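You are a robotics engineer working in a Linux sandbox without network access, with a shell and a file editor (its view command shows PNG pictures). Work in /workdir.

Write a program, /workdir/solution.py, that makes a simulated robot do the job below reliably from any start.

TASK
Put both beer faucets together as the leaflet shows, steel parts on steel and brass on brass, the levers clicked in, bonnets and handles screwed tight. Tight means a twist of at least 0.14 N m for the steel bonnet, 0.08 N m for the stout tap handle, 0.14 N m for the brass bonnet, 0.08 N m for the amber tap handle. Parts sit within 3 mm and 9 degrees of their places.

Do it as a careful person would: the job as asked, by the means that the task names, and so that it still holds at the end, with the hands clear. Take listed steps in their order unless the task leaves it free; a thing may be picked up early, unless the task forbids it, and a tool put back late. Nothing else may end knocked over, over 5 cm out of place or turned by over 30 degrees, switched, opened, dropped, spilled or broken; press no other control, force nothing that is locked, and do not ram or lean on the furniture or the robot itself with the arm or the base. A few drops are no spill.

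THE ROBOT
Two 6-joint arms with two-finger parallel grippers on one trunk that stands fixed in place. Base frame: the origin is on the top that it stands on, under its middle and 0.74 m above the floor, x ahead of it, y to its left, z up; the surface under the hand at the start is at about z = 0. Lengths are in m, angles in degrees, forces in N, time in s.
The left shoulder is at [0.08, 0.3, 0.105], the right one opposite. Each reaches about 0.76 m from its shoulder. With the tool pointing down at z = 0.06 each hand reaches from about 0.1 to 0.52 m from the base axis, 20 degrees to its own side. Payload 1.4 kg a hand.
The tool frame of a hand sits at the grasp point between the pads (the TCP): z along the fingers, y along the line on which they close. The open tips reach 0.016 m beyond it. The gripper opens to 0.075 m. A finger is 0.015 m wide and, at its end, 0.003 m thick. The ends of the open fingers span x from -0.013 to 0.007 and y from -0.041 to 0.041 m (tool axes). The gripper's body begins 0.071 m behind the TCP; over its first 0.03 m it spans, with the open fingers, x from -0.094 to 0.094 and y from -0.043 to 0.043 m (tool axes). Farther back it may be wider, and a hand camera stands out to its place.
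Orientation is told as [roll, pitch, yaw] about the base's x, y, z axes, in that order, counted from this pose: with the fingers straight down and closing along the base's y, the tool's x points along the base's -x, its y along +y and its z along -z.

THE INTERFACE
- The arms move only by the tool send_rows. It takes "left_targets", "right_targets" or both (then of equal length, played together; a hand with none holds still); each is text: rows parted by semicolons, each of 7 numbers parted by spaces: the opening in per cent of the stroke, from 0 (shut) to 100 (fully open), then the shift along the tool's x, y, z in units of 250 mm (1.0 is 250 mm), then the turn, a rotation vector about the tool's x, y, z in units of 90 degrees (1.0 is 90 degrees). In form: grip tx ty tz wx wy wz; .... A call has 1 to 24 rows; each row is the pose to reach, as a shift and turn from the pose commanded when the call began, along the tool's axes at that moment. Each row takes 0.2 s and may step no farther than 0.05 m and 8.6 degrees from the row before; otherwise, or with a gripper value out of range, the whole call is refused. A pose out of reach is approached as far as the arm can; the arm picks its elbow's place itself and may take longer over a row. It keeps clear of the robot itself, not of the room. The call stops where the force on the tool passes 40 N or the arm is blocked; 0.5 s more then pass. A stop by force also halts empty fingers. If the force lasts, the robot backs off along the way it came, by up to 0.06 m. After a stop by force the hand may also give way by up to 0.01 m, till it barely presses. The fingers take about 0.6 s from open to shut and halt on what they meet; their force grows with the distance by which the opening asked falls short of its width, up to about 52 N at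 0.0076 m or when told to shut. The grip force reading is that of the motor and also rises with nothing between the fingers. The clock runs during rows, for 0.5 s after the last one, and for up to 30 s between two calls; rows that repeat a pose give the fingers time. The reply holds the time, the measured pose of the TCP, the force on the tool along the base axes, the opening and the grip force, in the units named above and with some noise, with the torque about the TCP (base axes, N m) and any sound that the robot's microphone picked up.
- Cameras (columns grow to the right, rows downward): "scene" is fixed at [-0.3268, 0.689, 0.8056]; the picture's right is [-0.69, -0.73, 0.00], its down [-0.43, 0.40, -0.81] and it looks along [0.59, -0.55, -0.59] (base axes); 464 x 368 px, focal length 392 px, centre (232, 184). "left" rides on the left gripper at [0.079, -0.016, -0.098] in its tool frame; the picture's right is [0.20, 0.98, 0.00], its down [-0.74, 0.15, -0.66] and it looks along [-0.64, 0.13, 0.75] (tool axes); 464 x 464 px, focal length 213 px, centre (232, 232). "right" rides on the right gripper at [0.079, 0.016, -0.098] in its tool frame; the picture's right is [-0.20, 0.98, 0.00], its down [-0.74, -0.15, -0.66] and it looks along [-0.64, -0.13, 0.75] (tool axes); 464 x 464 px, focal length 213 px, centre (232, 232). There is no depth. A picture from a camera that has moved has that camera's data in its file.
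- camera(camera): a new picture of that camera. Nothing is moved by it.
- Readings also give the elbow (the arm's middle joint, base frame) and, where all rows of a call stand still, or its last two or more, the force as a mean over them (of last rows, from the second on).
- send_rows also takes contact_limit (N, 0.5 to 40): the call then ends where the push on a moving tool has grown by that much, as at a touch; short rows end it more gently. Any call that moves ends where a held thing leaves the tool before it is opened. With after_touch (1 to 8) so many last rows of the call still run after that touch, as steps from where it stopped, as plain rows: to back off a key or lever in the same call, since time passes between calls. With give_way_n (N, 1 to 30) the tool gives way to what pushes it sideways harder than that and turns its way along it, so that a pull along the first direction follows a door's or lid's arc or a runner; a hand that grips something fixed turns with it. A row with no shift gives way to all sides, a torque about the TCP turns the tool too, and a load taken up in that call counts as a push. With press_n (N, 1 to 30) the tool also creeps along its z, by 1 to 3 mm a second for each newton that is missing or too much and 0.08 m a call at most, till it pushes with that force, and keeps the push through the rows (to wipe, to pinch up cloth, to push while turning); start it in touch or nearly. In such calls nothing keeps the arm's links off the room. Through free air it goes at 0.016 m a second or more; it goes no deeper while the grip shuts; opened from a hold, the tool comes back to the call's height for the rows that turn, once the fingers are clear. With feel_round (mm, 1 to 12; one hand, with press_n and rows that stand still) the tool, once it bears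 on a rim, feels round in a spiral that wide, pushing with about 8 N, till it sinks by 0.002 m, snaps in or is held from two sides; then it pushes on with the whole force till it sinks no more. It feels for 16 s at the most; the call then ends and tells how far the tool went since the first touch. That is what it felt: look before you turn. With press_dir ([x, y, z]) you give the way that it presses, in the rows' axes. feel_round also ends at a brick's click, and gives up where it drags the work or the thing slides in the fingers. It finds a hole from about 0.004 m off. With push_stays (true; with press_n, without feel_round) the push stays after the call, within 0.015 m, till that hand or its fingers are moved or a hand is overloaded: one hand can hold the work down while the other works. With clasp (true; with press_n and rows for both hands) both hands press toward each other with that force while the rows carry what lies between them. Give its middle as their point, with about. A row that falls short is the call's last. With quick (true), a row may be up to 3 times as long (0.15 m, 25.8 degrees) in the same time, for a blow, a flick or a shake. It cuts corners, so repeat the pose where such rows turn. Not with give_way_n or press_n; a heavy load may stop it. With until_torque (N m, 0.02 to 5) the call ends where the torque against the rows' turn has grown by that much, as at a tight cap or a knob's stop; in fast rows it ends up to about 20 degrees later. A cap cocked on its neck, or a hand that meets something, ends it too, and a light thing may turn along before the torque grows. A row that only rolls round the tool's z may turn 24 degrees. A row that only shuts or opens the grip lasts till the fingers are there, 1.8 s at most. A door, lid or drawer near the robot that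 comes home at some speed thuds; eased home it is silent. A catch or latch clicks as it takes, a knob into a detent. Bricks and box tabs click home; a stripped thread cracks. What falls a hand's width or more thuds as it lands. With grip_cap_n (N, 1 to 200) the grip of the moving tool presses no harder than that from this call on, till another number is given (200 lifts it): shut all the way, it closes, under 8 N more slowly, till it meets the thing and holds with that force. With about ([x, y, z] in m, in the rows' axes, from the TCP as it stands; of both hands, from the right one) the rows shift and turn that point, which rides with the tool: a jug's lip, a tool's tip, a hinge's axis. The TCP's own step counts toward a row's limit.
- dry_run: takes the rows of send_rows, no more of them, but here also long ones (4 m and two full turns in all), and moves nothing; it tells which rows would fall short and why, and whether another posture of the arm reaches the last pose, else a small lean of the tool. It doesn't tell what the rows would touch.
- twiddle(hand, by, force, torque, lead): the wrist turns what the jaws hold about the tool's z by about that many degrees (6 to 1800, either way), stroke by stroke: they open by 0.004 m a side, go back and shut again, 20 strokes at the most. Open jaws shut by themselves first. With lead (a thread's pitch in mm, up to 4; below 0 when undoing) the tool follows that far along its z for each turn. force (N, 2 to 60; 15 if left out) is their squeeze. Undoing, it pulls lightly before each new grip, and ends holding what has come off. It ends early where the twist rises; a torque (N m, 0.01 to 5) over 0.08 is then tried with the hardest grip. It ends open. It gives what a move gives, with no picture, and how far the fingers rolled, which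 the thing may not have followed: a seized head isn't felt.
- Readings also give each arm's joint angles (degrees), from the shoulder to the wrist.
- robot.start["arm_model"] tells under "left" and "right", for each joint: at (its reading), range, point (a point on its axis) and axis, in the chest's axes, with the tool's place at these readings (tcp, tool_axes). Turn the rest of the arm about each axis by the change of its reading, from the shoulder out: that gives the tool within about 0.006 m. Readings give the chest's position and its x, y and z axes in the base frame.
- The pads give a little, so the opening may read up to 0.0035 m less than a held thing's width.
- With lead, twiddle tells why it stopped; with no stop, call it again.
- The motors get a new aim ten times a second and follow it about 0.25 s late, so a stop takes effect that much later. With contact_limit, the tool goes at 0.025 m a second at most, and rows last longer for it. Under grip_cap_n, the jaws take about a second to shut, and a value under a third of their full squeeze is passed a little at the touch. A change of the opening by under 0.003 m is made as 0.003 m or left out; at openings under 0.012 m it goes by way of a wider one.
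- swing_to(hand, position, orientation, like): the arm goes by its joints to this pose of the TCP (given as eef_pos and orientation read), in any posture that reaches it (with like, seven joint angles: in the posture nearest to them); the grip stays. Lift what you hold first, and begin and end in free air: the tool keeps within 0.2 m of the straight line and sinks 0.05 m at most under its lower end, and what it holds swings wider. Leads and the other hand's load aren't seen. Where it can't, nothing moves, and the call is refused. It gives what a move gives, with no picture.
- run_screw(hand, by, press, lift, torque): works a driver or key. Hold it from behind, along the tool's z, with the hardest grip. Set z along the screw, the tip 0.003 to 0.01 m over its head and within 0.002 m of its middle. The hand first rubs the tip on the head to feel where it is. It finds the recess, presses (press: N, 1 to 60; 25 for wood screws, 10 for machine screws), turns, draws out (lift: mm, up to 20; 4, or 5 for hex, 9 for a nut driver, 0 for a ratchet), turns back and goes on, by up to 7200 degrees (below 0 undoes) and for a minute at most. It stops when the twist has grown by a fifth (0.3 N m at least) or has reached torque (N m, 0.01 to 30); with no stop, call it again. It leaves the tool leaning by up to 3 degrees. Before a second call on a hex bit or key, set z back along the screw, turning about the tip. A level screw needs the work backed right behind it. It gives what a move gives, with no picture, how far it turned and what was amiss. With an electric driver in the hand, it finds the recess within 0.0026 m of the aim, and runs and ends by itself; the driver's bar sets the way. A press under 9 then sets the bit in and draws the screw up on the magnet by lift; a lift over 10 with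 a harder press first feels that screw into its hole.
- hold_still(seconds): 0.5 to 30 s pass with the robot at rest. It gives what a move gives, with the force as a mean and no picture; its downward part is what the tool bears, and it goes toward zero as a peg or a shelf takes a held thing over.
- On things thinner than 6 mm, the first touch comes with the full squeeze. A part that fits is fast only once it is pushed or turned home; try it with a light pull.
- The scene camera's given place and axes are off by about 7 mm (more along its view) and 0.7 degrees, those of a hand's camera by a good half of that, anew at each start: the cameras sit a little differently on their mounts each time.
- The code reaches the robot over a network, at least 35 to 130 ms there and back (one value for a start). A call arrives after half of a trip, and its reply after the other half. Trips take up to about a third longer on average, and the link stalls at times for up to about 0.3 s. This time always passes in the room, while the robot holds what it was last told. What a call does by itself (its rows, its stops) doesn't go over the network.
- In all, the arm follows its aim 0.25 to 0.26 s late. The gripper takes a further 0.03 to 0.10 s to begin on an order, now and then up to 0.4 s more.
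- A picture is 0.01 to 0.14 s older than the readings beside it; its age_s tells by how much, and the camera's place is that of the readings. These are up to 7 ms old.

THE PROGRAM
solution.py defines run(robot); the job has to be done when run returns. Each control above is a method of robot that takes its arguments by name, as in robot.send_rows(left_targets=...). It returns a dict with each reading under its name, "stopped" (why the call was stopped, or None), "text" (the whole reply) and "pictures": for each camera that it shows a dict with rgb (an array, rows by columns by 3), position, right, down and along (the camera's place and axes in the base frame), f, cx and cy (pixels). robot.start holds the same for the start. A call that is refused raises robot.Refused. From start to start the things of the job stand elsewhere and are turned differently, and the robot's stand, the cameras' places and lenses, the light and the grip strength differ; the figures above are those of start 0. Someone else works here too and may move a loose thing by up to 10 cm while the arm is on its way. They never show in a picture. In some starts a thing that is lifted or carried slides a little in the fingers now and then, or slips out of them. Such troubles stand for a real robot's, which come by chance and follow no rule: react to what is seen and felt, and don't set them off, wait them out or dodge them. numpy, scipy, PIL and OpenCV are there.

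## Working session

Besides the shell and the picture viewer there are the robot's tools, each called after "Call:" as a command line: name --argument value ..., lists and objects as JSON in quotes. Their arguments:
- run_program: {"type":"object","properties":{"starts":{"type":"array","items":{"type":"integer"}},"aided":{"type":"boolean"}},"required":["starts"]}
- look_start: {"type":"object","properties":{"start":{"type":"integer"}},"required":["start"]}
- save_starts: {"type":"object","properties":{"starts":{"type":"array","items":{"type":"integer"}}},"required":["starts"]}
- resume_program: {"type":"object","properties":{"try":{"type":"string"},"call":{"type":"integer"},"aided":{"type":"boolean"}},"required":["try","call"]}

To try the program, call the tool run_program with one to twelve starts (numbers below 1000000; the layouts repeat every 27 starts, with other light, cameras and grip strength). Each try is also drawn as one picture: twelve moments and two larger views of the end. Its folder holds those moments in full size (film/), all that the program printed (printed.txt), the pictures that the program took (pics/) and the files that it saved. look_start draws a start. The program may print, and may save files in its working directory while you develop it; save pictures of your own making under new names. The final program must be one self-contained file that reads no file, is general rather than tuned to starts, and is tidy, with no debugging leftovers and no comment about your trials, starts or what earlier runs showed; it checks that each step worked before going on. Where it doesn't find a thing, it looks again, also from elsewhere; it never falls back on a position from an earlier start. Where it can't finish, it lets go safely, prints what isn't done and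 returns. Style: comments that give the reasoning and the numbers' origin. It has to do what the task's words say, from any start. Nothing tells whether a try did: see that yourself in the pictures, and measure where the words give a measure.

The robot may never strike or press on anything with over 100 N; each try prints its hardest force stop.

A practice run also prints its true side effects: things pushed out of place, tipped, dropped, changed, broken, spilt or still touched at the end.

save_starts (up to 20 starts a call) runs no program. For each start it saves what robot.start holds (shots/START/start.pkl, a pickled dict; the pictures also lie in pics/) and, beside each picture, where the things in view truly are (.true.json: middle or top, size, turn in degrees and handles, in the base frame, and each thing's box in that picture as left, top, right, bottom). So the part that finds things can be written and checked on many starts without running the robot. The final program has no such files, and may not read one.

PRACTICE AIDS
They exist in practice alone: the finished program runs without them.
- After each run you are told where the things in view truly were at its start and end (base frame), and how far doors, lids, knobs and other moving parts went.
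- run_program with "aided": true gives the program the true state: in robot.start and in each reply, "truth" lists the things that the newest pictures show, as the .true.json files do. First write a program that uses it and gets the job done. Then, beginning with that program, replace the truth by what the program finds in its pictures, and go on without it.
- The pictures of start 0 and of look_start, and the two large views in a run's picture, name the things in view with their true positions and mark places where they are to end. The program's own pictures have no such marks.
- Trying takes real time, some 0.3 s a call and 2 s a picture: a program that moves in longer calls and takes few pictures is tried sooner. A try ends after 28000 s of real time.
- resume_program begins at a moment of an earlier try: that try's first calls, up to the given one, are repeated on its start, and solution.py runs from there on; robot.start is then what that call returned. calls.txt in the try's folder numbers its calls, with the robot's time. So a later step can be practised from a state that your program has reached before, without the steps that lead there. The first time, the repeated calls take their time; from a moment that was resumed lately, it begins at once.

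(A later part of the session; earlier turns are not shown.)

```bash
cd /workdir && cat src/d_arm.py src/e_calib.py
```

```text
# ======================================================================================
# One arm: its calibrated model, its moves and its camera
# ======================================================================================

STROKE = 0.075
ROW_SHIFT, ROW_TURN = 0.04, 8 * DEG  # a little under the interface's limits for one row

# What self-calibration estimates for each arm, and how large each error may be: the
# camera's mount (shift, turn), the joints' zeros, the foot (shift, tilt), the links' give.
MOUNT, ZEROS, FOOT_SHIFT, FOOT_TILT, GIVE = (slice(0, 6), slice(6, 12), slice(12, 15),
                                             slice(15, 17), slice(17, 23))
ERROR_SPREAD = np.r_[[4 * MM] * 3, [0.4 * DEG] * 3, [2 * DEG] * 6, [2.5 * MM] * 3,
                     [1 * DEG] * 2, [0.1] * 6]
# Half the play in each gear: a link trails its motor by this much. What then remains
# unexplained in a single pose is JOINT_NOISE.
PLAY = np.array([0.125, 0.03, 0.02, 0.02, 0.045, 0.025]) * DEG
JOINT_NOISE = np.array([0.07, 0.025, 0.03, 0.035, 0.035, 0.025]) * DEG
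# Friction holds a motor this far short of its aim.
FRICTION = np.array([0.25, 0.42, 0.42, 0.36, 0.38, 0.25]) * DEG
# A swing that dies away leaves each joint in the middle of its friction band.
DITHER = np.array([1.2, -1.0, 0.85, -0.7, 0.6, -0.5, 0.4, -0.3, 0.2, 0.0]) * DEG


class Trouble(Exception):
    """A step went wrong; the caller may try again another way."""


def true_pose(side, motors, errors, trail=0.0):
    """Where the tool truly is at these motor angles."""
    q = motors + errors[ZEROS] + sag(side, motors) * (1 + errors[GIVE]) + trail
    tcp, axes = forward(side, q)
    tilt, foot = from_rotvec(np.r_[errors[FOOT_TILT], 0]), arm_foot(side) * [1, 1, 0]
    return (tcp - foot) @ tilt.T + foot + errors[FOOT_SHIFT], tilt @ axes


def true_camera(side, motors, errors, trail=0.0):
    tcp, axes = true_pose(side, motors, errors, trail)
    place, turned = camera_mount(side, errors[MOUNT])
    return tcp + axes @ place, axes @ turned


class Arm:
    def __init__(self, robot, side):
        self.robot, self.side = robot, side
        self.name = "left" if side > 0 else "right"
        self.errors = np.zeros(len(ERROR_SPREAD))
        self.trail = np.zeros(6)
        self.motors = None
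        self.read(robot.start)
        self.aim = self.motors.copy()
        self.opening = STROKE
        self.refused = np.zeros((0, 6))  # postures in which the robot would meet itself
        self.load = np.zeros((0, 4))  # balls that cover a held thing, in the tool frame

    def read(self, reply):
        told = Rotation.from_euler("xyz", reply[self.name + "_orientation"], degrees=True)
        motors = inverse(self.side, np.array(reply[self.name + "_eef_pos"], float),
                         told.as_matrix() @ FINGERS_DOWN)
        if not np.isfinite(motors).all():
            motors = np.delete(reply[self.name + "_joint angles"], 2) * DEG
        if self.motors is not None:
            self.trail = np.clip(self.trail - (motors - self.motors), -PLAY, PLAY)
        self.motors, self.reply = motors, reply
        self.width = reply[self.name + "_grip_width"]
        self.force = np.array(reply[self.name + "_wrist_force"], float)

    def pose(self):
        return true_pose(self.side, self.motors, self.errors, self.trail)

    def motors_for(self, tcp, axes):
        """Motor angles that truly bring the tool to these poses; NaN where out of reach."""
        tilt = from_rotvec(np.r_[self.errors[FOOT_TILT], 0])
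        foot = arm_foot(self.side) * [1, 1, 0]
        q = inverse(self.side, (tcp - foot - self.errors[FOOT_SHIFT]) @ tilt + foot, tilt.T @ axes)
        q = q - self.errors[ZEROS]
        return q - sag(self.side, q - sag(self.side, q)) * (1 + self.errors[GIVE])

    def rows(self, aims):
        origin, origin_axes = forward(self.side, self.aim)
        tcps, axes = forward(self.side, aims)
        turns = to_rotvec(origin_axes.T @ axes)
        for k in range(1, len(turns)):
            if np.linalg.norm(turns[k] - turns[k - 1]) > np.pi:  # go on past half a turn
                turns[k] -= 2 * np.pi * unit(turns[k])
        rows = np.c_[np.full(len(aims), 100 * np.clip(self.opening / STROKE, 0, 1)),
                     (tcps - origin) @ origin_axes / 0.25, turns / (np.pi / 2)]
        return {self.name + "_targets": "; ".join(" ".join(f"{value:.6f}" for value in row)
                                                  for row in rows)}

    def balks_at(self, path):
        """The first posture on this path that the robot would refuse to take, or None."""
        knots = np.r_[[self.aim], path]
        lengths = np.r_[0, np.cumsum(abs(np.diff(knots, axis=0)).max(1) + 1e-6)]
        count = int(np.clip(lengths[-1] / (6 * DEG), 1, 24 - len(path)))
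        stops = np.union1d(np.linspace(0, lengths[-1], count + 1), lengths)[1:]
        aims = np.stack([np.interp(stops, lengths, joint) for joint in knots.T], 1)
        try:
            row = re.search(r"fall short: row (\d+)", self.robot.dry_run(**self.rows(aims))["text"])
        except self.robot.Refused:
            return None  # too long to be tried at once; the move itself will tell
        return aims[int(row.group(1)) - 1] if row else None

    def play(self, aims, opening=None, **options):
        """Sends motor aims as rows, one each. Gives the reason for a stop, or None."""
        aims = np.atleast_2d(aims)
        if opening is not None:
            self.opening = opening
        for first in range(0, len(aims), 24):
            batch = aims[first:first + 24]
            try:
                reply = self.robot.send_rows(**self.rows(batch), **options)
            except self.robot.Refused as refusal:
                raise Trouble(f"a move was refused ({refusal})") from refusal
            for aim in batch:
                # Follow each motor through its friction to know on which side the play lies.
                motors = np.clip(self.motors, aim - FRICTION, aim + FRICTION)
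                self.trail = np.clip(self.trail - (motors - self.motors), -PLAY, PLAY)
                self.motors = motors
            self.read(reply)
            fell_short = next((key for key in reply if "out of reach" in key), None)
            if reply["stopped"] or fell_short:
                self.aim = self.motors.copy()
                return reply["stopped"] or fell_short
            self.aim = batch[-1].copy()
        return None

    def follow(self, path, opening=None, pace=1.0, rest=1, **options):
        """Moves through these motor angles, in rows no longer than `pace` times the limit."""
        aims, last = [], self.aim
        for goal in np.atleast_2d(path):
            tcps, axes = forward(self.side, np.linspace(last, goal, 21))
            turns = np.linalg.norm(to_rotvec(axes[:-1].transpose(0, 2, 1) @ axes[1:]), axis=1)
            shifts = np.linalg.norm(np.diff(tcps, axis=0), axis=1)
            count = int(np.ceil(20 * max(shifts.max() / ROW_SHIFT, turns.max() / ROW_TURN) / pace))
            aims += list(np.linspace(last, goal, max(count, 1) + 1)[1:])
            last = goal
        return self.play(aims + [last] * rest, opening, **options)

    def look(self):
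        """A new picture of the hand camera, posed by the calibrated model."""
        return self.posed(self.robot.camera(camera=self.name)["pictures"][self.name])

    def posed(self, picture):
        view = View(picture)
        view.side, view.motors, view.trail = self.side, self.motors.copy(), self.trail.copy()
        view.opening = self.width
        return self.repose(view)

    def repose(self, view):
        view.place, view.axes = true_camera(self.side, view.motors, self.errors, view.trail)
        view.blocked = gripper_mask(view, camera_mount(self.side, self.errors[MOUNT]), view.opening)
        return view


# ======================================================================================
# The room: what stands where, and paths that keep clear of it
# ======================================================================================

class Room:
    def __init__(self, arms):
        self.arms = arms
        self.solids = {}
        self.place_robot()
        self.random = np.random.default_rng(0)

    def place_robot(self):
        self.solids["robot"] = MAST + [
            solid for side, arm in self.arms.items()
            for solid in foot_solids((arm_foot(side) + arm.errors[FOOT_SHIFT]) * [1, 1, 0])]

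    def distance(self, points, ignore=(), beyond=0.05):
        """Distance of points from the nearest solid; exact only up to `beyond`."""
        flat = points.reshape(-1, 3)
        nearest = np.full(len(flat), beyond + 0.1)
        for name, solids in self.solids.items():
            for solid in solids if name not in ignore else ():
                extent = (abs(solid.axes) @ solid.half[[0, -2, -1]]) + solid.pad + beyond
                near = np.flatnonzero(abs(flat[:, 0] - solid.middle[0]) < extent[0])
                near = near[(abs(flat[near, 1:] - solid.middle[1:]) < extent[1:]).all(1)]
                nearest[near] = np.minimum(nearest[near], solid.distance(flat[near]))
        return nearest.reshape(points.shape[:-1])

    def balls(self, arm, motors, opening=None, load=None):
        hand = hand_balls(arm.side, max(arm.opening, arm.width) if opening is None else opening)
        hand = np.concatenate([hand, arm.load if load is None else load])
        tcp, axes = true_pose(arm.side, motors, arm.errors)
        links, radii = link_balls(arm.side, motors)
        places = tcp[..., None, :] + hand[:, :3] @ axes.swapaxes(-1, -2)
        return np.concatenate([links, places], -2), np.r_[radii, hand[:, 3]]

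    def clearance(self, arm, motors, opening=None, load=None, ignore=(), alone=False):
        """The least gap between the arm, with what it holds, and all else, for each posture."""
        motors = np.atleast_2d(motors)
        gaps = np.full(len(motors), -1.0)
        usable = joint_room(motors) > 0.7 * DEG
        if not usable.any():
            return gaps
        places, radii = self.balls(arm, motors[usable], opening, load)
        # The upper arm stands on its foot, so it counts only as an obstacle for the hand.
        upper, lower, hand = slice(0, 4), slice(4, None), slice(8, None)
        gap = np.minimum(self.distance(places[:, lower], ignore, 0.09), places[:, lower, 2])
        own = np.linalg.norm(places[:, hand, None] - places[:, None, upper], axis=-1)
        gap = np.minimum((gap - radii[lower]).min(1),
                         (own - radii[hand, None] - radii[upper]).min((1, 2)))
        for posture in arm.refused:
            gap = np.minimum(gap, 0.25 * (np.linalg.norm(motors[usable] - posture, axis=1) - 5 * DEG))
        other = self.arms[-arm.side]
        theirs, their_radii = self.balls(other, other.motors)
        if alone:
            theirs, their_radii = theirs[:1], their_radii[:1]
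        squares = ((places**2).sum(-1)[..., None] + (theirs**2).sum(-1) - 2 * places @ theirs.T)
        apart = (np.sqrt(np.maximum(squares, 0)) - their_radii).min(-1) - radii
        # The robot keeps its arms apart by itself, and would cut a move short to do so.
        gaps[usable] = np.minimum(gap, apart.min(1) - 0.015)
        return gaps

    def route(self, arm, goal, margin=0.015):
        """Way points in motor angles from the arm's place to the goal (RRT-Connect)."""
        ends = np.array([arm.aim, goal])
        # An end that lies close to something may be left no closer than it is.
        end_gaps = np.minimum(self.clearance(arm, ends), margin) - 1.5 * MM

        def free(a, b):
            steps = np.linspace(a, b, int(abs(b - a).max() / (1.5 * DEG)) + 2)
            away = abs(steps[:, None] - ends).max(-1)
            needed = np.minimum(end_gaps + 0.05 * np.maximum(away - 2 * DEG, 0), margin).min(1)
            return all((self.clearance(arm, steps[k::4]) >= needed[k::4]).all()
                       for k in (2, 0, 1, 3) if k < len(steps))

        if free(*ends):
            return [goal]
        trees = [([end], [None]) for end in ends]
        low = np.maximum(np.minimum(ends.min(0), [-20 * DEG] * 6) - 25 * DEG, JOINT_MIN)
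        high = np.minimum(ends.max(0) + 25 * DEG, JOINT_MAX)
        low[2:5] = np.maximum(ends.min(0)[2:5] - 45 * DEG, JOINT_MIN[2:5])
        for attempt in range(1500):
            target = self.random.uniform(low, high)
            reached = []
            for nodes, parents in trees if attempt % 2 else trees[::-1]:
                nearest = int(np.linalg.norm(np.array(nodes) - target, axis=1).argmin())
                if not reached:
                    way = target - nodes[nearest]
                    stride = self.random.uniform(5, 30) * DEG
                    target = nodes[nearest] + way * min(1, stride / abs(way).max())
                if not free(nodes[nearest], target):
                    break
                nodes.append(target)
                parents.append(nearest)
                reached.append(target)
            if len(reached) == 2:
                break
        else:
            raise Trouble("no free way for the arm")
        halves = []
        for nodes, parents in trees:
            at, half = len(nodes) - 1, []
            while at is not None:
                half.append(nodes[at])
                at = parents[at]
            halves.append(half)
        path, short = halves[0][::-1] + halves[1][1:], []
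        while len(path) > 1:
            skip = next(k for k in range(len(path) - 1, 0, -1) if k == 1 or free(path[0], path[k]))
            path = path[skip:]
            short.append(path[0])
        return short

    def travel(self, arm, goal, opening=None, pace=1.0):
        """Moves to the goal. The robot keeps more room to itself than the balls do, so ask it."""
        if opening is not None:
            arm.opening = opening
        arm.refused = arm.refused[:0]
        try:
            for _ in range(8):
                path = self.route(arm, goal)
                refused = arm.balks_at(path)
                if refused is None:
                    break
                if abs(refused - goal).max() < 4 * DEG:
                    raise Trouble("the arm would meet the robot there")
                arm.refused = np.r_[arm.refused, [refused]]
            else:
                raise Trouble("no way past the robot itself")
        finally:
            arm.refused = arm.refused[:0]
        stop = arm.follow(path, pace=pace)
        if stop:
            raise Trouble(f"the {arm.name} arm was stopped on its way: {stop}")

    def viewpoints(self, arm, target, distances, slants, count=4000, margin=0.02, spot=(232, 110)):
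        """Free postures from which the hand camera has the target near a pixel clear of the jaws.

        Gives motor angles, camera places and the rays' slants from straight down.
        """
        facing = self.random.uniform(-np.pi, np.pi, count)
        slant = self.random.uniform(*slants, count)
        rays = heading(facing) * np.sin(slant)[:, None] - UP * np.cos(slant)[:, None]
        eyes = target - rays * self.random.uniform(*distances, (count, 1))
        place, turned = camera_mount(arm.side, arm.errors[MOUNT])
        in_tool = axes_about(turned @ [(spot[0] - 232) / 213, (spot[1] - 232) / 213, 1])
        spin = self.random.uniform(-np.pi, np.pi, count)
        axes = turn(2, facing) @ turn(1, np.pi - slant) @ turn(2, spin) @ in_tool.T
        motors = arm.motors_for(eyes - axes @ place, axes)
        keep = np.flatnonzero((joint_room(motors) > 4 * DEG) & (abs(motors[:, 4] - np.pi / 2) < 1.15))
        keep = keep[:300]
        keep = keep[self.clearance(arm, motors[keep]) > margin]
        return motors[keep], eyes[keep], slant[keep]


# ======================================================================================
# Self-calibration. The readings are off by degrees, the fits allow half a millimetre. So
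# each hand camera measures its own mount on the fingers, and its arm's errors on the stand.
# ======================================================================================

STAND_GUESS = np.array([0.27, 0.0, 0.0])  # x, y, yaw: midway between the arms
STAND_SPREAD = np.array([0.1, 0.1, 20 * DEG])


def stand_frame(stand):
    return np.array([stand[0], stand[1], 0.0]), turn(2, stand[2])


def nudged(pose, twist, pivot):
    """A pose turned about the pivot by twist[3:] and shifted by twist[:3]."""
    turned = from_rotvec(twist[3:])
    return pivot + turned @ (pose[0] - pivot) + twist[:3], turned @ pose[1]


def twist_between(a, b, pivot):
    turned = b[1] @ a[1].T
    return np.r_[b[0] - pivot - turned @ (a[0] - pivot), to_rotvec(turned)]


def fit_mount(side, views, start=None):
    """The camera's mount error, from the open fingers' outlines in these pictures."""
    edges = finger_edges(STROKE)
    views = [copy.copy(view) for view in views]
    for view in views:
        view.blocked = np.zeros_like(view.blocked)
    if start is None:
        steps = np.arange(-13, 13.1, 1.3) * MM
        shifts = np.stack(np.meshgrid(steps, steps, steps), -1).reshape(-1, 1, 3)
        merit = 0
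        for view in views:
            normals = edges.in_picture(view, camera_mount(side))[1]
            pixels = view.pixels(edges.points - shifts, camera_mount(side))
            grey = view.rgb.mean(-1)
            step = sample(grey, pixels + 2 * normals) - sample(grey, pixels - 2 * normals)
            merit = merit + np.clip(step, -25, 25).sum(1)
        start = np.r_[shifts[merit.argmax(), 0], 0, 0, 0]

    def model(x):
        return [(view, camera_mount(side, x), edges,
                 lambda y, view=view: view.pixels(edges.points, camera_mount(side, y)))
                for view in views]

    return fit_edges(model, ERROR_SPREAD[MOUNT], [3, 2, 1.5], start)


def find_labels(view):
    """The stand's pose that puts its two white labels on bright patches framed by dark."""
    inner = np.array([(x, y, 0) for x in (-7, 7) for y in (-24, -8, 8, 24)]) * MM
    outer = np.array([(x, y, 0) for x in (-19, 19) for y in (-24, -8, 8, 24)]
                     + [(0, -43, 0), (0, 43, 0)]) * MM
    xs, ys = np.arange(-0.1, 0.1, 3 * MM), np.arange(-0.13, 0.13, 4 * MM)
    places = np.stack(np.meshgrid(xs, ys, [0]), -1).reshape(-1, 1, 3) + STAND_GUESS * [1, 1, 0]
    grey = cv2.GaussianBlur(view.rgb.mean(-1), (0, 0), 1)
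    best = (-np.inf, None)
    for yaw in np.arange(-24, 25, 3) * DEG:
        merit = np.inf
        for side in (-1, 1):
            bright, dark = (sample(grey, view.pixels(
                places + (points + LABEL_MIDDLE * [1, side, 1]) @ turn(2, yaw).T))
                for points in (inner, outer))
            merit = np.minimum(merit, bright.mean(1) - dark.mean(1) - dark.std(1) - bright.std(1))
        best = max(best, (merit.max(), (*places[merit.argmax(), 0, :2], yaw)))
    return np.array(best[1])


class Calibration:
    PIVOT = np.array([0.0, 0.0, 0.1])

    def __init__(self, arms):
        self.arms = arms
        self.stand = STAND_GUESS.copy()
        self.sightings = []
        self.mounts = {}

    def in_stand(self, pose, stand):
        place, axes = stand_frame(stand)
        return (pose[0] - place) @ axes, axes.T @ pose[1]

    def joint_twists(self, view, errors):
        """How the camera moves in the stand's frame with each joint, as 6 columns."""
        poses = [self.in_stand(true_camera(view.side, view.motors + step, errors), self.stand)
                 for step in 1e-5 * np.eye(7, 6, -1)]
        return np.stack([twist_between(poses[0], pose, self.PIVOT) for pose in poses[1:]], 1) / 1e-5

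    def sight(self, view, rough=False, reaches=(7, 5, 3, 2, 1.5)):
        """Fits the camera's pose to the stand's edges and keeps it if it fits well."""
        guess = self.in_stand((view.place, view.axes), find_labels(view) if rough else self.stand)

        def model(x):
            pose = nudged(guess, x, self.PIVOT)
            edges = stand_edges(pose[0])
            return [(view, pose, edges,
                     lambda y: view.pixels(edges.points, nudged(guess, y, self.PIVOT)))]

        spread = [8 * MM] * 3 + [3 * DEG] * 3 if rough else [4 * MM] * 3 + [1 * DEG] * 3
        fit = fit_edges(model, spread, (14, 10, 10) + reaches if rough else reaches)
        good = fit.share > 0.6 and fit.count > 60
        if good:
            self.sightings.append((view, nudged(guess, fit.x, self.PIVOT), fit.information))
        return good

    def solve(self):
        """Finds the stand's pose and both arms' errors from all that was seen so far."""
        sides = (1, -1)
        weights = []
        for view, _, information in self.sightings:
            noise = self.joint_twists(view, self.arms[view.side].errors) * JOINT_NOISE
            variance = np.linalg.inv(information + np.eye(6)) + noise @ noise.T
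            weights.append(np.linalg.cholesky(np.linalg.inv(variance)).T)
        spread = np.r_[STAND_SPREAD, ERROR_SPREAD, ERROR_SPREAD]
        prior = np.r_[STAND_GUESS, np.zeros(2 * len(ERROR_SPREAD))]

        def misfits(scaled):
            x = prior + scaled * spread
            errors = dict(zip(sides, x[3:].reshape(2, -1)))
            out = [scaled]
            for side in sides:
                mine = [k for k, seen in enumerate(self.sightings) if seen[0].side == side]
                if side in self.mounts:
                    mount, weight = self.mounts[side]
                    out.append(weight @ (errors[side][MOUNT] - mount))
                if mine:
                    views = [self.sightings[k][0] for k in mine]
                    cameras = true_camera(side, np.array([view.motors for view in views]),
                                          errors[side], np.array([view.trail for view in views]))
                    for k, camera in zip(mine, zip(*cameras)):
                        out.append(weights[k] @ twist_between(
                            self.sightings[k][1], self.in_stand(camera, x[:3]), self.PIVOT))
            return np.concatenate(out)

        now = np.r_[self.stand, self.arms[1].errors, self.arms[-1].errors]
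        found = least_squares(misfits, (now - prior) / spread, loss="soft_l1", f_scale=2,
                              max_nfev=12)
        x = prior + found.x * spread
        self.stand = x[:3]
        for side, errors in zip(sides, x[3:].reshape(2, -1)):
            self.arms[side].errors = errors
        return found

    def measure_mount(self, arm, views):
        known = self.mounts.get(arm.side)
        fit = fit_mount(arm.side, views, known and known[0])
        if fit.share < 0.5:
            return False
        # All pictures show the same outline, so more of them don't beat the model's own error.
        variance = np.linalg.inv(fit.information + np.diag(ERROR_SPREAD[MOUNT]**-2))
        variance += np.diag([0.1 * MM] * 3 + [0] * 3)**2
        self.mounts[arm.side] = fit.x, np.linalg.cholesky(np.linalg.inv(variance)).T
        if known is None:
            arm.errors[MOUNT] = fit.x
        return True
```

```bash
cd /workdir && cat src/f_find.py dev/an7.py dev/lib.py dev/h.py dev/mk.sh; tail -12 src/b_edges.py; head -6 src/c_models.py
```

```text
# ======================================================================================
# Finding things. Colours are judged against the green mat in the same picture, which
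# takes out each camera's exposure and colour cast.
# ======================================================================================

GREY_FROM_MAT = np.array([0.2, 0.12])  # log red/green and blue/green of anything colourless
PAINTS = ("grey", "white", "black", "brass", "red", "blue")


def ramp(x, zero, one):
    return np.clip((x - zero) / (one - zero), 0, 1)


def paint(view, mat):
    """Gives the view a share of each paint for each pixel; returns the mat's log colour."""
    logs = np.log(cv2.GaussianBlur(view.rgb, (0, 0), 0.5) + 8)
    light, tint = logs[..., 1], logs[..., ::2] - logs[..., 1:2]
    pixels = np.stack(np.meshgrid(*[np.arange(4.0, side, 6) for side in light.shape[::-1]]), -1)
    on_table = level_distance(view.on_level(pixels, 0), STAND_GUESS) < 0.5
    colours = sample(np.dstack([light, tint]), pixels[on_table & view.shows(pixels)])
    if mat is None:
        colours = colours[(colours[:, 1] < -0.07) & (colours[:, 2] < -0.05)]
    else:
        colours = colours[np.linalg.norm(colours[:, 1:] - mat[1:], axis=1) < 0.07]
    if len(colours) > 150:
        mat = np.median(colours, 0)
    elif mat is None:
        raise Trouble("the mat isn't in view")
    light, tint = light - mat[0], tint - mat[1:]
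    red, blue = tint[..., 0], tint[..., 1]
    # The ramps run from the mat's and grey's scatter to the lower quartile of each material.
    paints = {"brass": ramp(-blue, 0.08, 0.5), "blue": ramp(blue - red, 0.1, 0.65),
              "red": ramp(red, 0.35, 0.8) * ramp(blue, -0.4, -0.25)}
    paints["grey"] = (ramp(tint @ GREY_FROM_MAT / (GREY_FROM_MAT @ GREY_FROM_MAT), 0.1, 0.9)
                      * ramp(sum(paints.values()), 0.5, 0))
    paints["white"] = paints["grey"] * ramp(light, -0.1, 0.2)
    paints["black"] = paints["grey"] * ramp(light, 0.1, -0.5)
    view.paints = np.dstack([255 * paints[name] for name in PAINTS]).astype(np.uint8)
    return mat


class Part:
    """A thing to be fitted. `foot` and `axis` tell where it lies, as far as that is known."""

    def __init__(self, name, shape, paints, mirrors=False):
        self.name, self.shape, self.mirrors = name, shape, mirrors
        self.paints = [PAINTS.index(name) for name in paints]
        self.is_rod = shape.length > 0.03
        self.foot = self.axis = None

    def middle(self):
        return self.foot + self.shape.length / 2 * self.axis

    def solids(self):
        ends = {LEVER: (0, 6.5, 21, 60.8), HANDLE: (0, 15, 45, 75, 104)}.get(self.shape)
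        ends = np.array(ends) * MM if ends else (0, self.shape.length)
        return [Solid.rod(self.foot + low * self.axis, self.foot + high * self.axis,
                          self.shape.radius_at(np.linspace(low, high, 9)).max())
                for low, high in zip(ends, ends[1:])]

    def share(self, paints):
        return np.minimum(paints[..., self.paints].sum(-1, dtype=np.float32) / 255, 1)

    def outline(self, view, foot, axes):
        eye = (view.place - foot) @ axes
        spacing = 1.5 * np.linalg.norm(eye) / view.f
        edges = (self.shape.horizon(eye, axes[2], spacing) if self.mirrors
                 else self.shape.edges(eye, spacing))
        return Edges(edges.points, edges.tangents, edges.outward, -1)

    def fit(self, views, foot, axis, shift, tilt, reaches=(5, 4, 3, 2, 1.5)):
        """Refines a pose. Gives it with the contrast (0 to 1) along its outline in each view.

        `shift` is the pose's spread along the base's axes, `tilt` that of the part's axis.
        """
        views = [view.showing(100 * self.share(view.paints)) for view in views]
        pivot = self.shape.length / 2 * UP
        middle, start = foot + pivot[2] * axis, axes_about(axis)

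        def pose(x):
            axes = start @ from_rotvec(np.r_[x[3:5], 0])
            return middle + x[:3] - axes @ pivot, axes

        def placed(edges, x):
            # Blur swells or shrinks an outline all round; x[5] takes that up.
            return Edges(edges.points + x[5] * edges.outward, edges.tangents, edges.outward,
                         edges.polarity).moved(*pose(x))

        def model(x):
            return [(view, None, placed(edges, x),
                     lambda y, view=view, edges=edges: view.pixels(placed(edges, y).points))
                    for view in views for edges in [self.outline(view, *pose(x))]]

        x = fit_edges(model, [*shift, tilt + 1e-5, tilt + 1e-5, 0.15 * MM], reaches).x
        contrasts = []
        for view, _, edges, _ in model(x):
            pixels, normals = edges.in_picture(view)
            seen = view.shows(pixels)
            inner, outer = (sample(view.rgb, (pixels + off * normals)[seen]) for off in (-1.2, 1.8))
            contrasts.append((inner - outer).mean() / 100 if seen.mean() > 0.3 else np.nan)
        return pose(x)[0], pose(x)[1][:, 2], np.array(contrasts)


def make_parts():
    """The twelve parts, the larger of each colour first."""
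    return [Part("amber handle", HANDLE, ("red", "brass")), Part("stout handle", HANDLE, ("black",)),
            Part("brass bonnet", BONNET, ("brass",)), Part("brass lever", LEVER, ("brass",)),
            Part("brass collar", COLLAR, ("brass",)),
            Part("first cup", CUP, ("blue",)), Part("second cup", CUP, ("blue",)),
            Part("steel bonnet", BONNET, ("grey",), True), Part("steel lever", LEVER, ("grey",), True),
            Part("first seat", SEAT, ("grey",)), Part("second seat", SEAT, ("grey",)),
            Part("steel collar", COLLAR, ("grey",), True)]


class Map:
    """Paints on level planes, averaged over views. What lies in a plane adds up sharply."""

    CELL = 1.3 * MM
    CORNER, SIZE = np.array([-0.07, -0.54]), (831, 531)  # rows run along x, columns along y

    def __init__(self, views):
        self.views, self.levels = views, {}
        rows, columns = np.indices(self.SIZE[::-1])
        self.points = np.dstack([self.CORNER + self.CELL * np.dstack([rows, columns]), 0 * rows])

    def level(self, z):
        """The mean paints (0 to 255) in this plane, and how well each cell was seen."""
        if z not in self.levels:
            total = np.zeros(self.SIZE[::-1] + (len(PAINTS) + 1,), np.float32)
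            for view in self.views:
                pixels = np.indices(view.blocked.shape)[::-1].transpose(1, 2, 0)
                steep = np.maximum(-view.rays(pixels)[..., 2], 0)
                # Steep rays smear tall things least; near ones show most detail.
                weight = steep**7 * (0.25 / view.place[2])**3 * view.shows(pixels)
                layers = np.dstack([view.paints * weight[..., None], weight]).astype(np.float32)
                to_plane = np.c_[[0, self.CELL, 0], [self.CELL, 0, 0],
                                 np.r_[self.CORNER, z] - view.place]
                camera = np.c_[view.f * np.eye(3, 2), np.r_[view.centre, 1]] @ view.axes.T
                for first in (0, 4):
                    total[..., first:first + 4] += cv2.warpPerspective(
                        layers[..., first:first + 4], camera @ to_plane, self.SIZE,
                        flags=cv2.INTER_LINEAR | cv2.WARP_INVERSE_MAP)
            self.levels[z] = total[..., :-1] / np.maximum(total[..., -1:], 0.01), total[..., -1]
        return self.levels[z]

    def footprint(self, solids, margin):
        mask = np.zeros(self.SIZE[::-1], np.uint8)
        for solid in solids:
            cells = (solid.hull(margin)[:, 1::-1] - self.CORNER[::-1]) / self.CELL
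            cv2.fillConvexPoly(mask, cv2.convexHull((4 * cells).astype(np.int32)), 1, shift=2)
        return mask > 0

    def match(self, image, depth, reach, yaws, count):
        """The best places and yaws for a footprint in an image of shares.

        depth(x, y) tells how far a point lies within the footprint. A match is filled inside
        and empty in a band around; cells that are NaN count as undecided.
        """
        image = np.nan_to_num(image, nan=0.35).astype(np.float32)
        side = int(reach / self.CELL) + 5
        x, y = self.CELL * (np.indices((2 * side + 1,) * 2) - side)
        best, best_yaw = np.full(image.shape, -1.0), np.zeros(image.shape)
        for yaw in yaws:
            inside = depth(x * np.cos(yaw) + y * np.sin(yaw), y * np.cos(yaw) - x * np.sin(yaw))
            core, band = inside > 0, (inside < -2 * MM) & (inside > -6 * MM)
            score = cv2.filter2D(image, -1, core / core.sum() - 0.7 * band / band.sum())
            best_yaw[score > best] = yaw
            best = np.maximum(best, score)
        found = []
        for _ in range(count):
            cell = np.unravel_index(best.argmax(), best.shape)
            found.append((best[cell], self.points[cell], best_yaw[cell]))
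            best[level_distance(self.points, self.points[cell]) < max(reach, 12 * MM)] = -1
        return found

    def best_views(self, point, count):
        """Near views of the point, from directions as different as may be."""
        views = [view for view in self.views if view.shows(view.pixels(point), 10)
                 and (point - view.place) @ view.axes[:, 2] > 0]
        ways = np.array([view.place - point for view in views]).reshape(-1, 3)
        merit, chosen = np.sqrt(abs(unit(ways)[:, 2])) / np.linalg.norm(ways, axis=1), []
        for _ in range(min(count, len(views))):
            chosen.append(merit.argmax())
            merit *= np.minimum(np.linalg.norm(unit(ways) - unit(ways[chosen[-1]]), axis=1), 0.5)**0.3
        return [views[k] for k in chosen]


BOARD_HALF = np.array([60, 35, 5]) * MM


def find_boards(map_, known):
    """Solids for each drying board: its slab, its socket and its peg."""
    paints, _ = map_.level(10 * MM)
    white = paints[..., PAINTS.index("white")] / 255
    white[map_.footprint(known, 0)] = 0
    boards = []
    for score, middle, yaw in map_.match(
            white, lambda x, y: np.minimum(BOARD_HALF[0] - abs(x), BOARD_HALF[1] - abs(y)),
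            0.07, np.arange(0, 180, 2) * DEG, 2):
        if score > 0.45:
            # The socket's shaded bore tells that end from the peg's.
            ends = [middle + 30 * MM * heading(yaw + flip) for flip in (0, np.pi)]
            socket, peg = sorted(ends, key=lambda end: white[
                level_distance(map_.points, end) < 13 * MM].mean())
            boards.append([Solid(middle + BOARD_HALF * UP, BOARD_HALF, turn(2, yaw)),
                           Solid.rod(socket, socket + 27 * MM * UP, 14 * MM),
                           Solid.rod(peg, peg + 27 * MM * UP, 6 * MM)])
    return boards


def find_cards(map_):
    """Solids for the leaflet and the card, from their lower edges at the table's far side."""
    paints, seen = map_.level(2 * MM)
    taken = ((paints[..., [0, 3, 4, 5]].sum(-1) > 150) & (seen > 0.01)).astype(np.uint8)
    taken = cv2.morphologyEx(taken, cv2.MORPH_CLOSE, np.ones((3, 3)))
    taken = cv2.morphologyEx(taken, cv2.MORPH_OPEN, cv2.getStructuringElement(cv2.MORPH_ELLIPSE, (27, 27)))
    count, labels = cv2.connectedComponents(taken)
    cards = []
    for label in range(1, count):
        points = map_.points[labels == label]
        if points[:, 0].max() < 0.58:  # a board or the stand: cards run on past the map's edge
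            continue
        hull = points[cv2.convexHull(points[:, :2].astype(np.float32), returnPoints=False)[:, 0]]
        sides = np.roll(hull, -1, 0) - hull
        # Going round the hull anticlockwise, its front runs toward -y.
        front = (-sides[:, 1] - abs(sides[:, 0])).argmax()
        axes = turn(2, azimuth(sides[front]) + np.pi / 2)
        local = (points - hull[front]) @ axes
        across = local[local[:, 0] < 0.04, 1]
        low, high = across.min() - 0.01, across.max() + 0.01
        low, high = (low, high + 0.3) if hull[front, 1] > 0 else (low - 0.3, high)
        # They lean back by 20 degrees or more.
        cards.append(Solid.box((0, low, -0.1), (0.3, high, 0.31)).moved(
            hull[front], axes @ turn(1, 15 * DEG)))
    return cards


def find_part(map_, part, known, background):
    """The best pose for this part among what the known solids don't explain, or None."""
    shape, guesses = part.shape, []
    radius = shape.radius
    heights = {HANDLE: (13, 22), LEVER: (9, 17)}.get(shape, [shape.length / MM])
    for z in np.array(heights).round() * MM:
        paints, seen = map_.level(z)
        image = part.share(paints)
        image[seen < 0.01] = np.nan
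        image[map_.footprint(known, 2 * MM)] = np.nan
        if PAINTS[part.paints[0]] in ("grey", "black"):
            image[map_.footprint(background[PAINTS[part.paints[0]]], 1 * MM)] = np.nan
        if part.is_rod:
            def depth(x, y):
                return np.minimum(shape.radius_at(x + shape.length / 2) - abs(y) - 0.8 * MM,
                                  shape.length / 2 - abs(x))
            found = map_.match(image, depth, shape.length / 2, np.arange(0, 360, 6) * DEG, 2)
            guesses += [(score, middle + (z - 2 * MM) * UP - shape.length / 2 * axis, axis)
                        for score, middle, yaw in found for axis in (heading(yaw), -heading(yaw))]
        else:
            def depth(x, y):
                off = np.hypot(x, y)
                return np.where(off < 5 * MM, -1 * MM, radius - off)
            guesses += [(score, middle, UP) for score, middle, _ in map_.match(image, depth, radius, [0], 4)]
    best = (0.0, None, None)
    for score, foot, axis in guesses:
        views = map_.best_views(foot + shape.length / 2 * axis, 6)
        if score > 0.12 and views:
            spread = ([4 * MM] * 3, 6 * DEG) if part.is_rod else ([2 * MM, 2 * MM, 0.5 * MM], 0)
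            foot, axis, contrasts = part.fit(views, foot, axis, *spread, reaches=(4, 3, 3, 2, 1.5))
            contrast = np.median(np.nan_to_num(contrasts))
            part.log.append((score, contrast, foot + shape.length / 2 * axis, axis))
            best = max(best, (contrast, foot, axis), key=lambda pose: pose[0])
    return best
exec(open('/workdir/dev/lib.py').read())
TN={'amber handle':'amber tap handle','stout handle':'stout tap handle','first cup':'bearing cup','second cup':'bearing cup','first seat':'lever seat','second seat':'lever seat'}
def prep(k):
    job=ld(k); mats={1:None,-1:None}; job.room.place_robot(); job.room.solids.pop('low'); job.room.solids.pop('cards')
    for v in job.views:
        for a in job.arms.values(): a.motors,a.width=v.others[a.side]
        arm=job.arms[v.side]; arm.repose(v)
        out=[s.hull(1.5*MM) for n in('robot','stand') for s in job.room.solids[n] if s.hull()[:,2].max()>0.03]
        for a in job.arms.values():
            p,r=job.room.balls(a,a.motors)
            keep=np.arange(len(r))<8 if a is arm else r>0.003
            out+=list(p[keep,None]+1.1*r[keep,None,None]*BALL)
        v.blocked|=v.silhouette(out); mats[v.side]=paint(v,mats[v.side])
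    return job
BALL=unit(np.array([v for v in np.ndindex(3,3,3) if v!=(1,1,1)])-1.0)
def detect(job):
    m=Map(job.views); cards=find_cards(m); fixed=job.room.solids['stand']+job.room.solids['robot'][:2]+job.room.solids['robot'][4:]
    foot=[Solid(c.middle*[1,1,0],c.half,c.axes) for c in cards]
    cardfoot=[Solid.box((0,-c.half[1],0),(0.3,c.half[1],0.01)).moved(c.middle-c.axes@[0.15,0,0.105],c.axes@turn(1,-15*DEG)) for c in cards]
    boards=find_boards(m,fixed+cardfoot); known=list(cardfoot); parts=make_parts()
    bg={'grey':fixed+sum(boards,[]),'black':fixed}
    for p in parts:
        p.log=[]; p.q,p.foot,p.axis=find_part(m,p,known,bg)
        if p.foot is not None: known+=p.solids()
    return m,cards,cardfoot,boards,parts
if __name__=='__main__':
    ims=[]
    for k in sys.argv[1:]:
        t0=time.time(); job=prep(k); m,cards,cf,boards,parts=detect(job); E=[]
        for p in parts:
            T=job.truth.get(TN.get(p.name,p.name),[])
            if p.foot is None or not T: E.append(None); continue
            t=min(T,key=lambda t:np.linalg.norm(p.middle()-t['centre'])); E.append((p.middle()-t['centre'],t))
        off=np.median([e[0] for e in E if e],0); print('==',k,'off',off/MM,len(cards),len(boards),'%.0fs'%(time.time()-t0))
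        for p,e in zip(parts,E):
            if e is None: print('  ',p.name,'MISSING',p.foot); continue
            d=(e[0]-off)/MM; yaw=wrap(azimuth(p.axis)-e[1]['yaw']*DEG)/DEG if p.is_rod else 0; tl=np.arccos(p.axis[2])/DEG-e[1]['tilt']
            others=[l[1] for l in p.log if np.linalg.norm(l[2]-p.middle())>0.012 or l[3]@p.axis<0]
            if np.abs(d).max()>1.8 or abs(tl)>2 or p.q<0.45 or (max(others+[0])>p.q-0.1 and 'first' not in p.name) or (p.shape is LEVER and abs(yaw)>3): print('  %-13s'%p.name,'q %.2f next %.2f'%(p.q,max(others+[0])),d.round(1),'yaw %.1f tilt %.1f'%(yaw,tl))
        P=m.level(0.010)[0]; im=np.clip(P[...,0:1]*[.5,.5,.5]+P[...,1:2]*.5-P[...,2:3]*.3+P[...,3:4]*[0,.8,1]+P[...,4:5]*[0,0,1]+P[...,5:6]*[1,0,0],0,255).astype(np.uint8)
        for S,col in[(cf,(255,0,255))]+[(b,(0,255,0)) for b in boards]+[(p.solids(),(0,255,0)) for p in parts if p.foot is not None]:
            for s in S: cv2.drawContours(im,cv2.findContours(m.footprint([s],0).astype(np.uint8),0,1)[0],-1,col,1)
        ims.append(im[::-1,::-1])
    plot.grid(ims,2)
import glob,sys
sys.path.insert(0,'/workdir/dev')
for _f in sorted(glob.glob('/workdir/src/*.py'))+['/workdir/dev/h.py']: exec(compile(open(_f).read(),_f,'exec'))
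import plot
if 'Job' not in globals():
    class Job: pass
def use(f): exec(compile(open('/workdir/dev/'+f).read().split('\nif __name__')[0].split('\n',1)[1],f,'exec'),globals())
def ld(k,name='sur'):
    job,n,truth=load(f'/workdir/ck/{name}_{k}.pkl'); job.truth=truth
    for v in getattr(job,'views',[]): v.rgb=v.rgb.astype(np.float32)
    return job

# ---------------- dev harness (not part of the final program) ----------------
import pickle,os,time,sys
np.set_printoptions(precision=2,suppress=True,linewidth=200)
VERBOSE=False
class Proxy:
    def __init__(s,robot):
        s.r=robot; s.start=robot.start; s.Refused=robot.Refused; s.n=0; s.truth={}; s.last=robot.start; s.log=[]; s.note(robot.start)
    def note(s,rep):
        if 'time' in rep: s.last=rep
        s.seen=rep.get('truth') or []
        if isinstance(s.seen,dict): s.seen=s.seen.get('things',[])
        for t in s.seen:
            L=s.truth.setdefault(t['name'],[]); two=t['name'] in('lever seat','bearing cup','drying board')
            if not two: L[:]=[t]; continue
            d=[np.linalg.norm(np.array(o['centre'])-t['centre']) for o in L]
            if d and min(d)<0.01: L[int(np.argmin(d))]=t
            else: L.append(t)
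    def __getattr__(s,name):
        f=getattr(s.r,name)
        def call(**k):
            s.n+=1; rep=f(**k); s.note(rep)
            if name=='dry_run' and 'short' in rep['text'] and VERBOSE: print('DRY',rep['text'][:260],len(str(k).split(';')),str(k).split(';')[-1])
            return rep
        return call
class P_(pickle.Pickler):
    def persistent_id(s,o):
        if isinstance(o,Proxy): return 'robot'
        if isinstance(o,type) and globals().get(o.__name__) is o and o.__name__!='Rotation': return o.__name__
        return None
def dump(o,path):
    with open(path,'wb') as f: P_(f).dump(o)
def load(path,robot=None):
    class U(pickle.Unpickler):
        def persistent_load(s,k): return robot if k=='robot' else globals()[k]
    with open(path,'rb') as f: return U(f).load()
def startno(): return os.path.basename(os.getcwd()).split('start')[-1]
def checkpoint(job,name):
    r=job.robot; dump((job,r.n,r.truth),f'/workdir/ck/{name}_{startno()}.pkl'); print('CK',name,os.path.basename(os.getcwd()),'call',r.n,'t',r.last['time'])
def restore(robot,name):
    r=Proxy(robot); job,r.n,r.truth=load(f'/workdir/ck/{name}_{startno()}.pkl',r); return job
def snap(view,name): cv2.imwrite(name+'.png',view.rgb[...,::-1].astype(np.uint8))
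#!/bin/bash
cd /workdir; cat src/*.py dev/h.py "$@" > solution.py
        slope, gap, height = np.concatenate(slopes), np.concatenate(gaps), np.concatenate(heights)
        trust = np.clip(height / EDGE_FLOOR - 0.5, 0, 1) / EDGE_NOISE**2
        step = np.zeros(len(x))
        for scale in np.geomspace(reach, max(0.7, reach / 5), 5):
            weight = trust / (1 + ((gap - slope @ step) / scale)**2)**2
            information = slope.T @ (slope * weight[:, None])
            step = np.linalg.solve(information + np.diag(spread**-2),
                                   slope.T @ (weight * gap) - x * spread**-2)
        x = x + step
        good = (abs(gap - slope @ step) < 0.8) & (height > EDGE_FLOOR)
        share, count = good.mean(), good.sum()
    return Fit(x, information, share, count)


def corners(low, high):
    return np.array([[x, y, z] for x in (low[0], high[0]) for y in (low[1], high[1])
                     for z in (low[2], high[2])])
```

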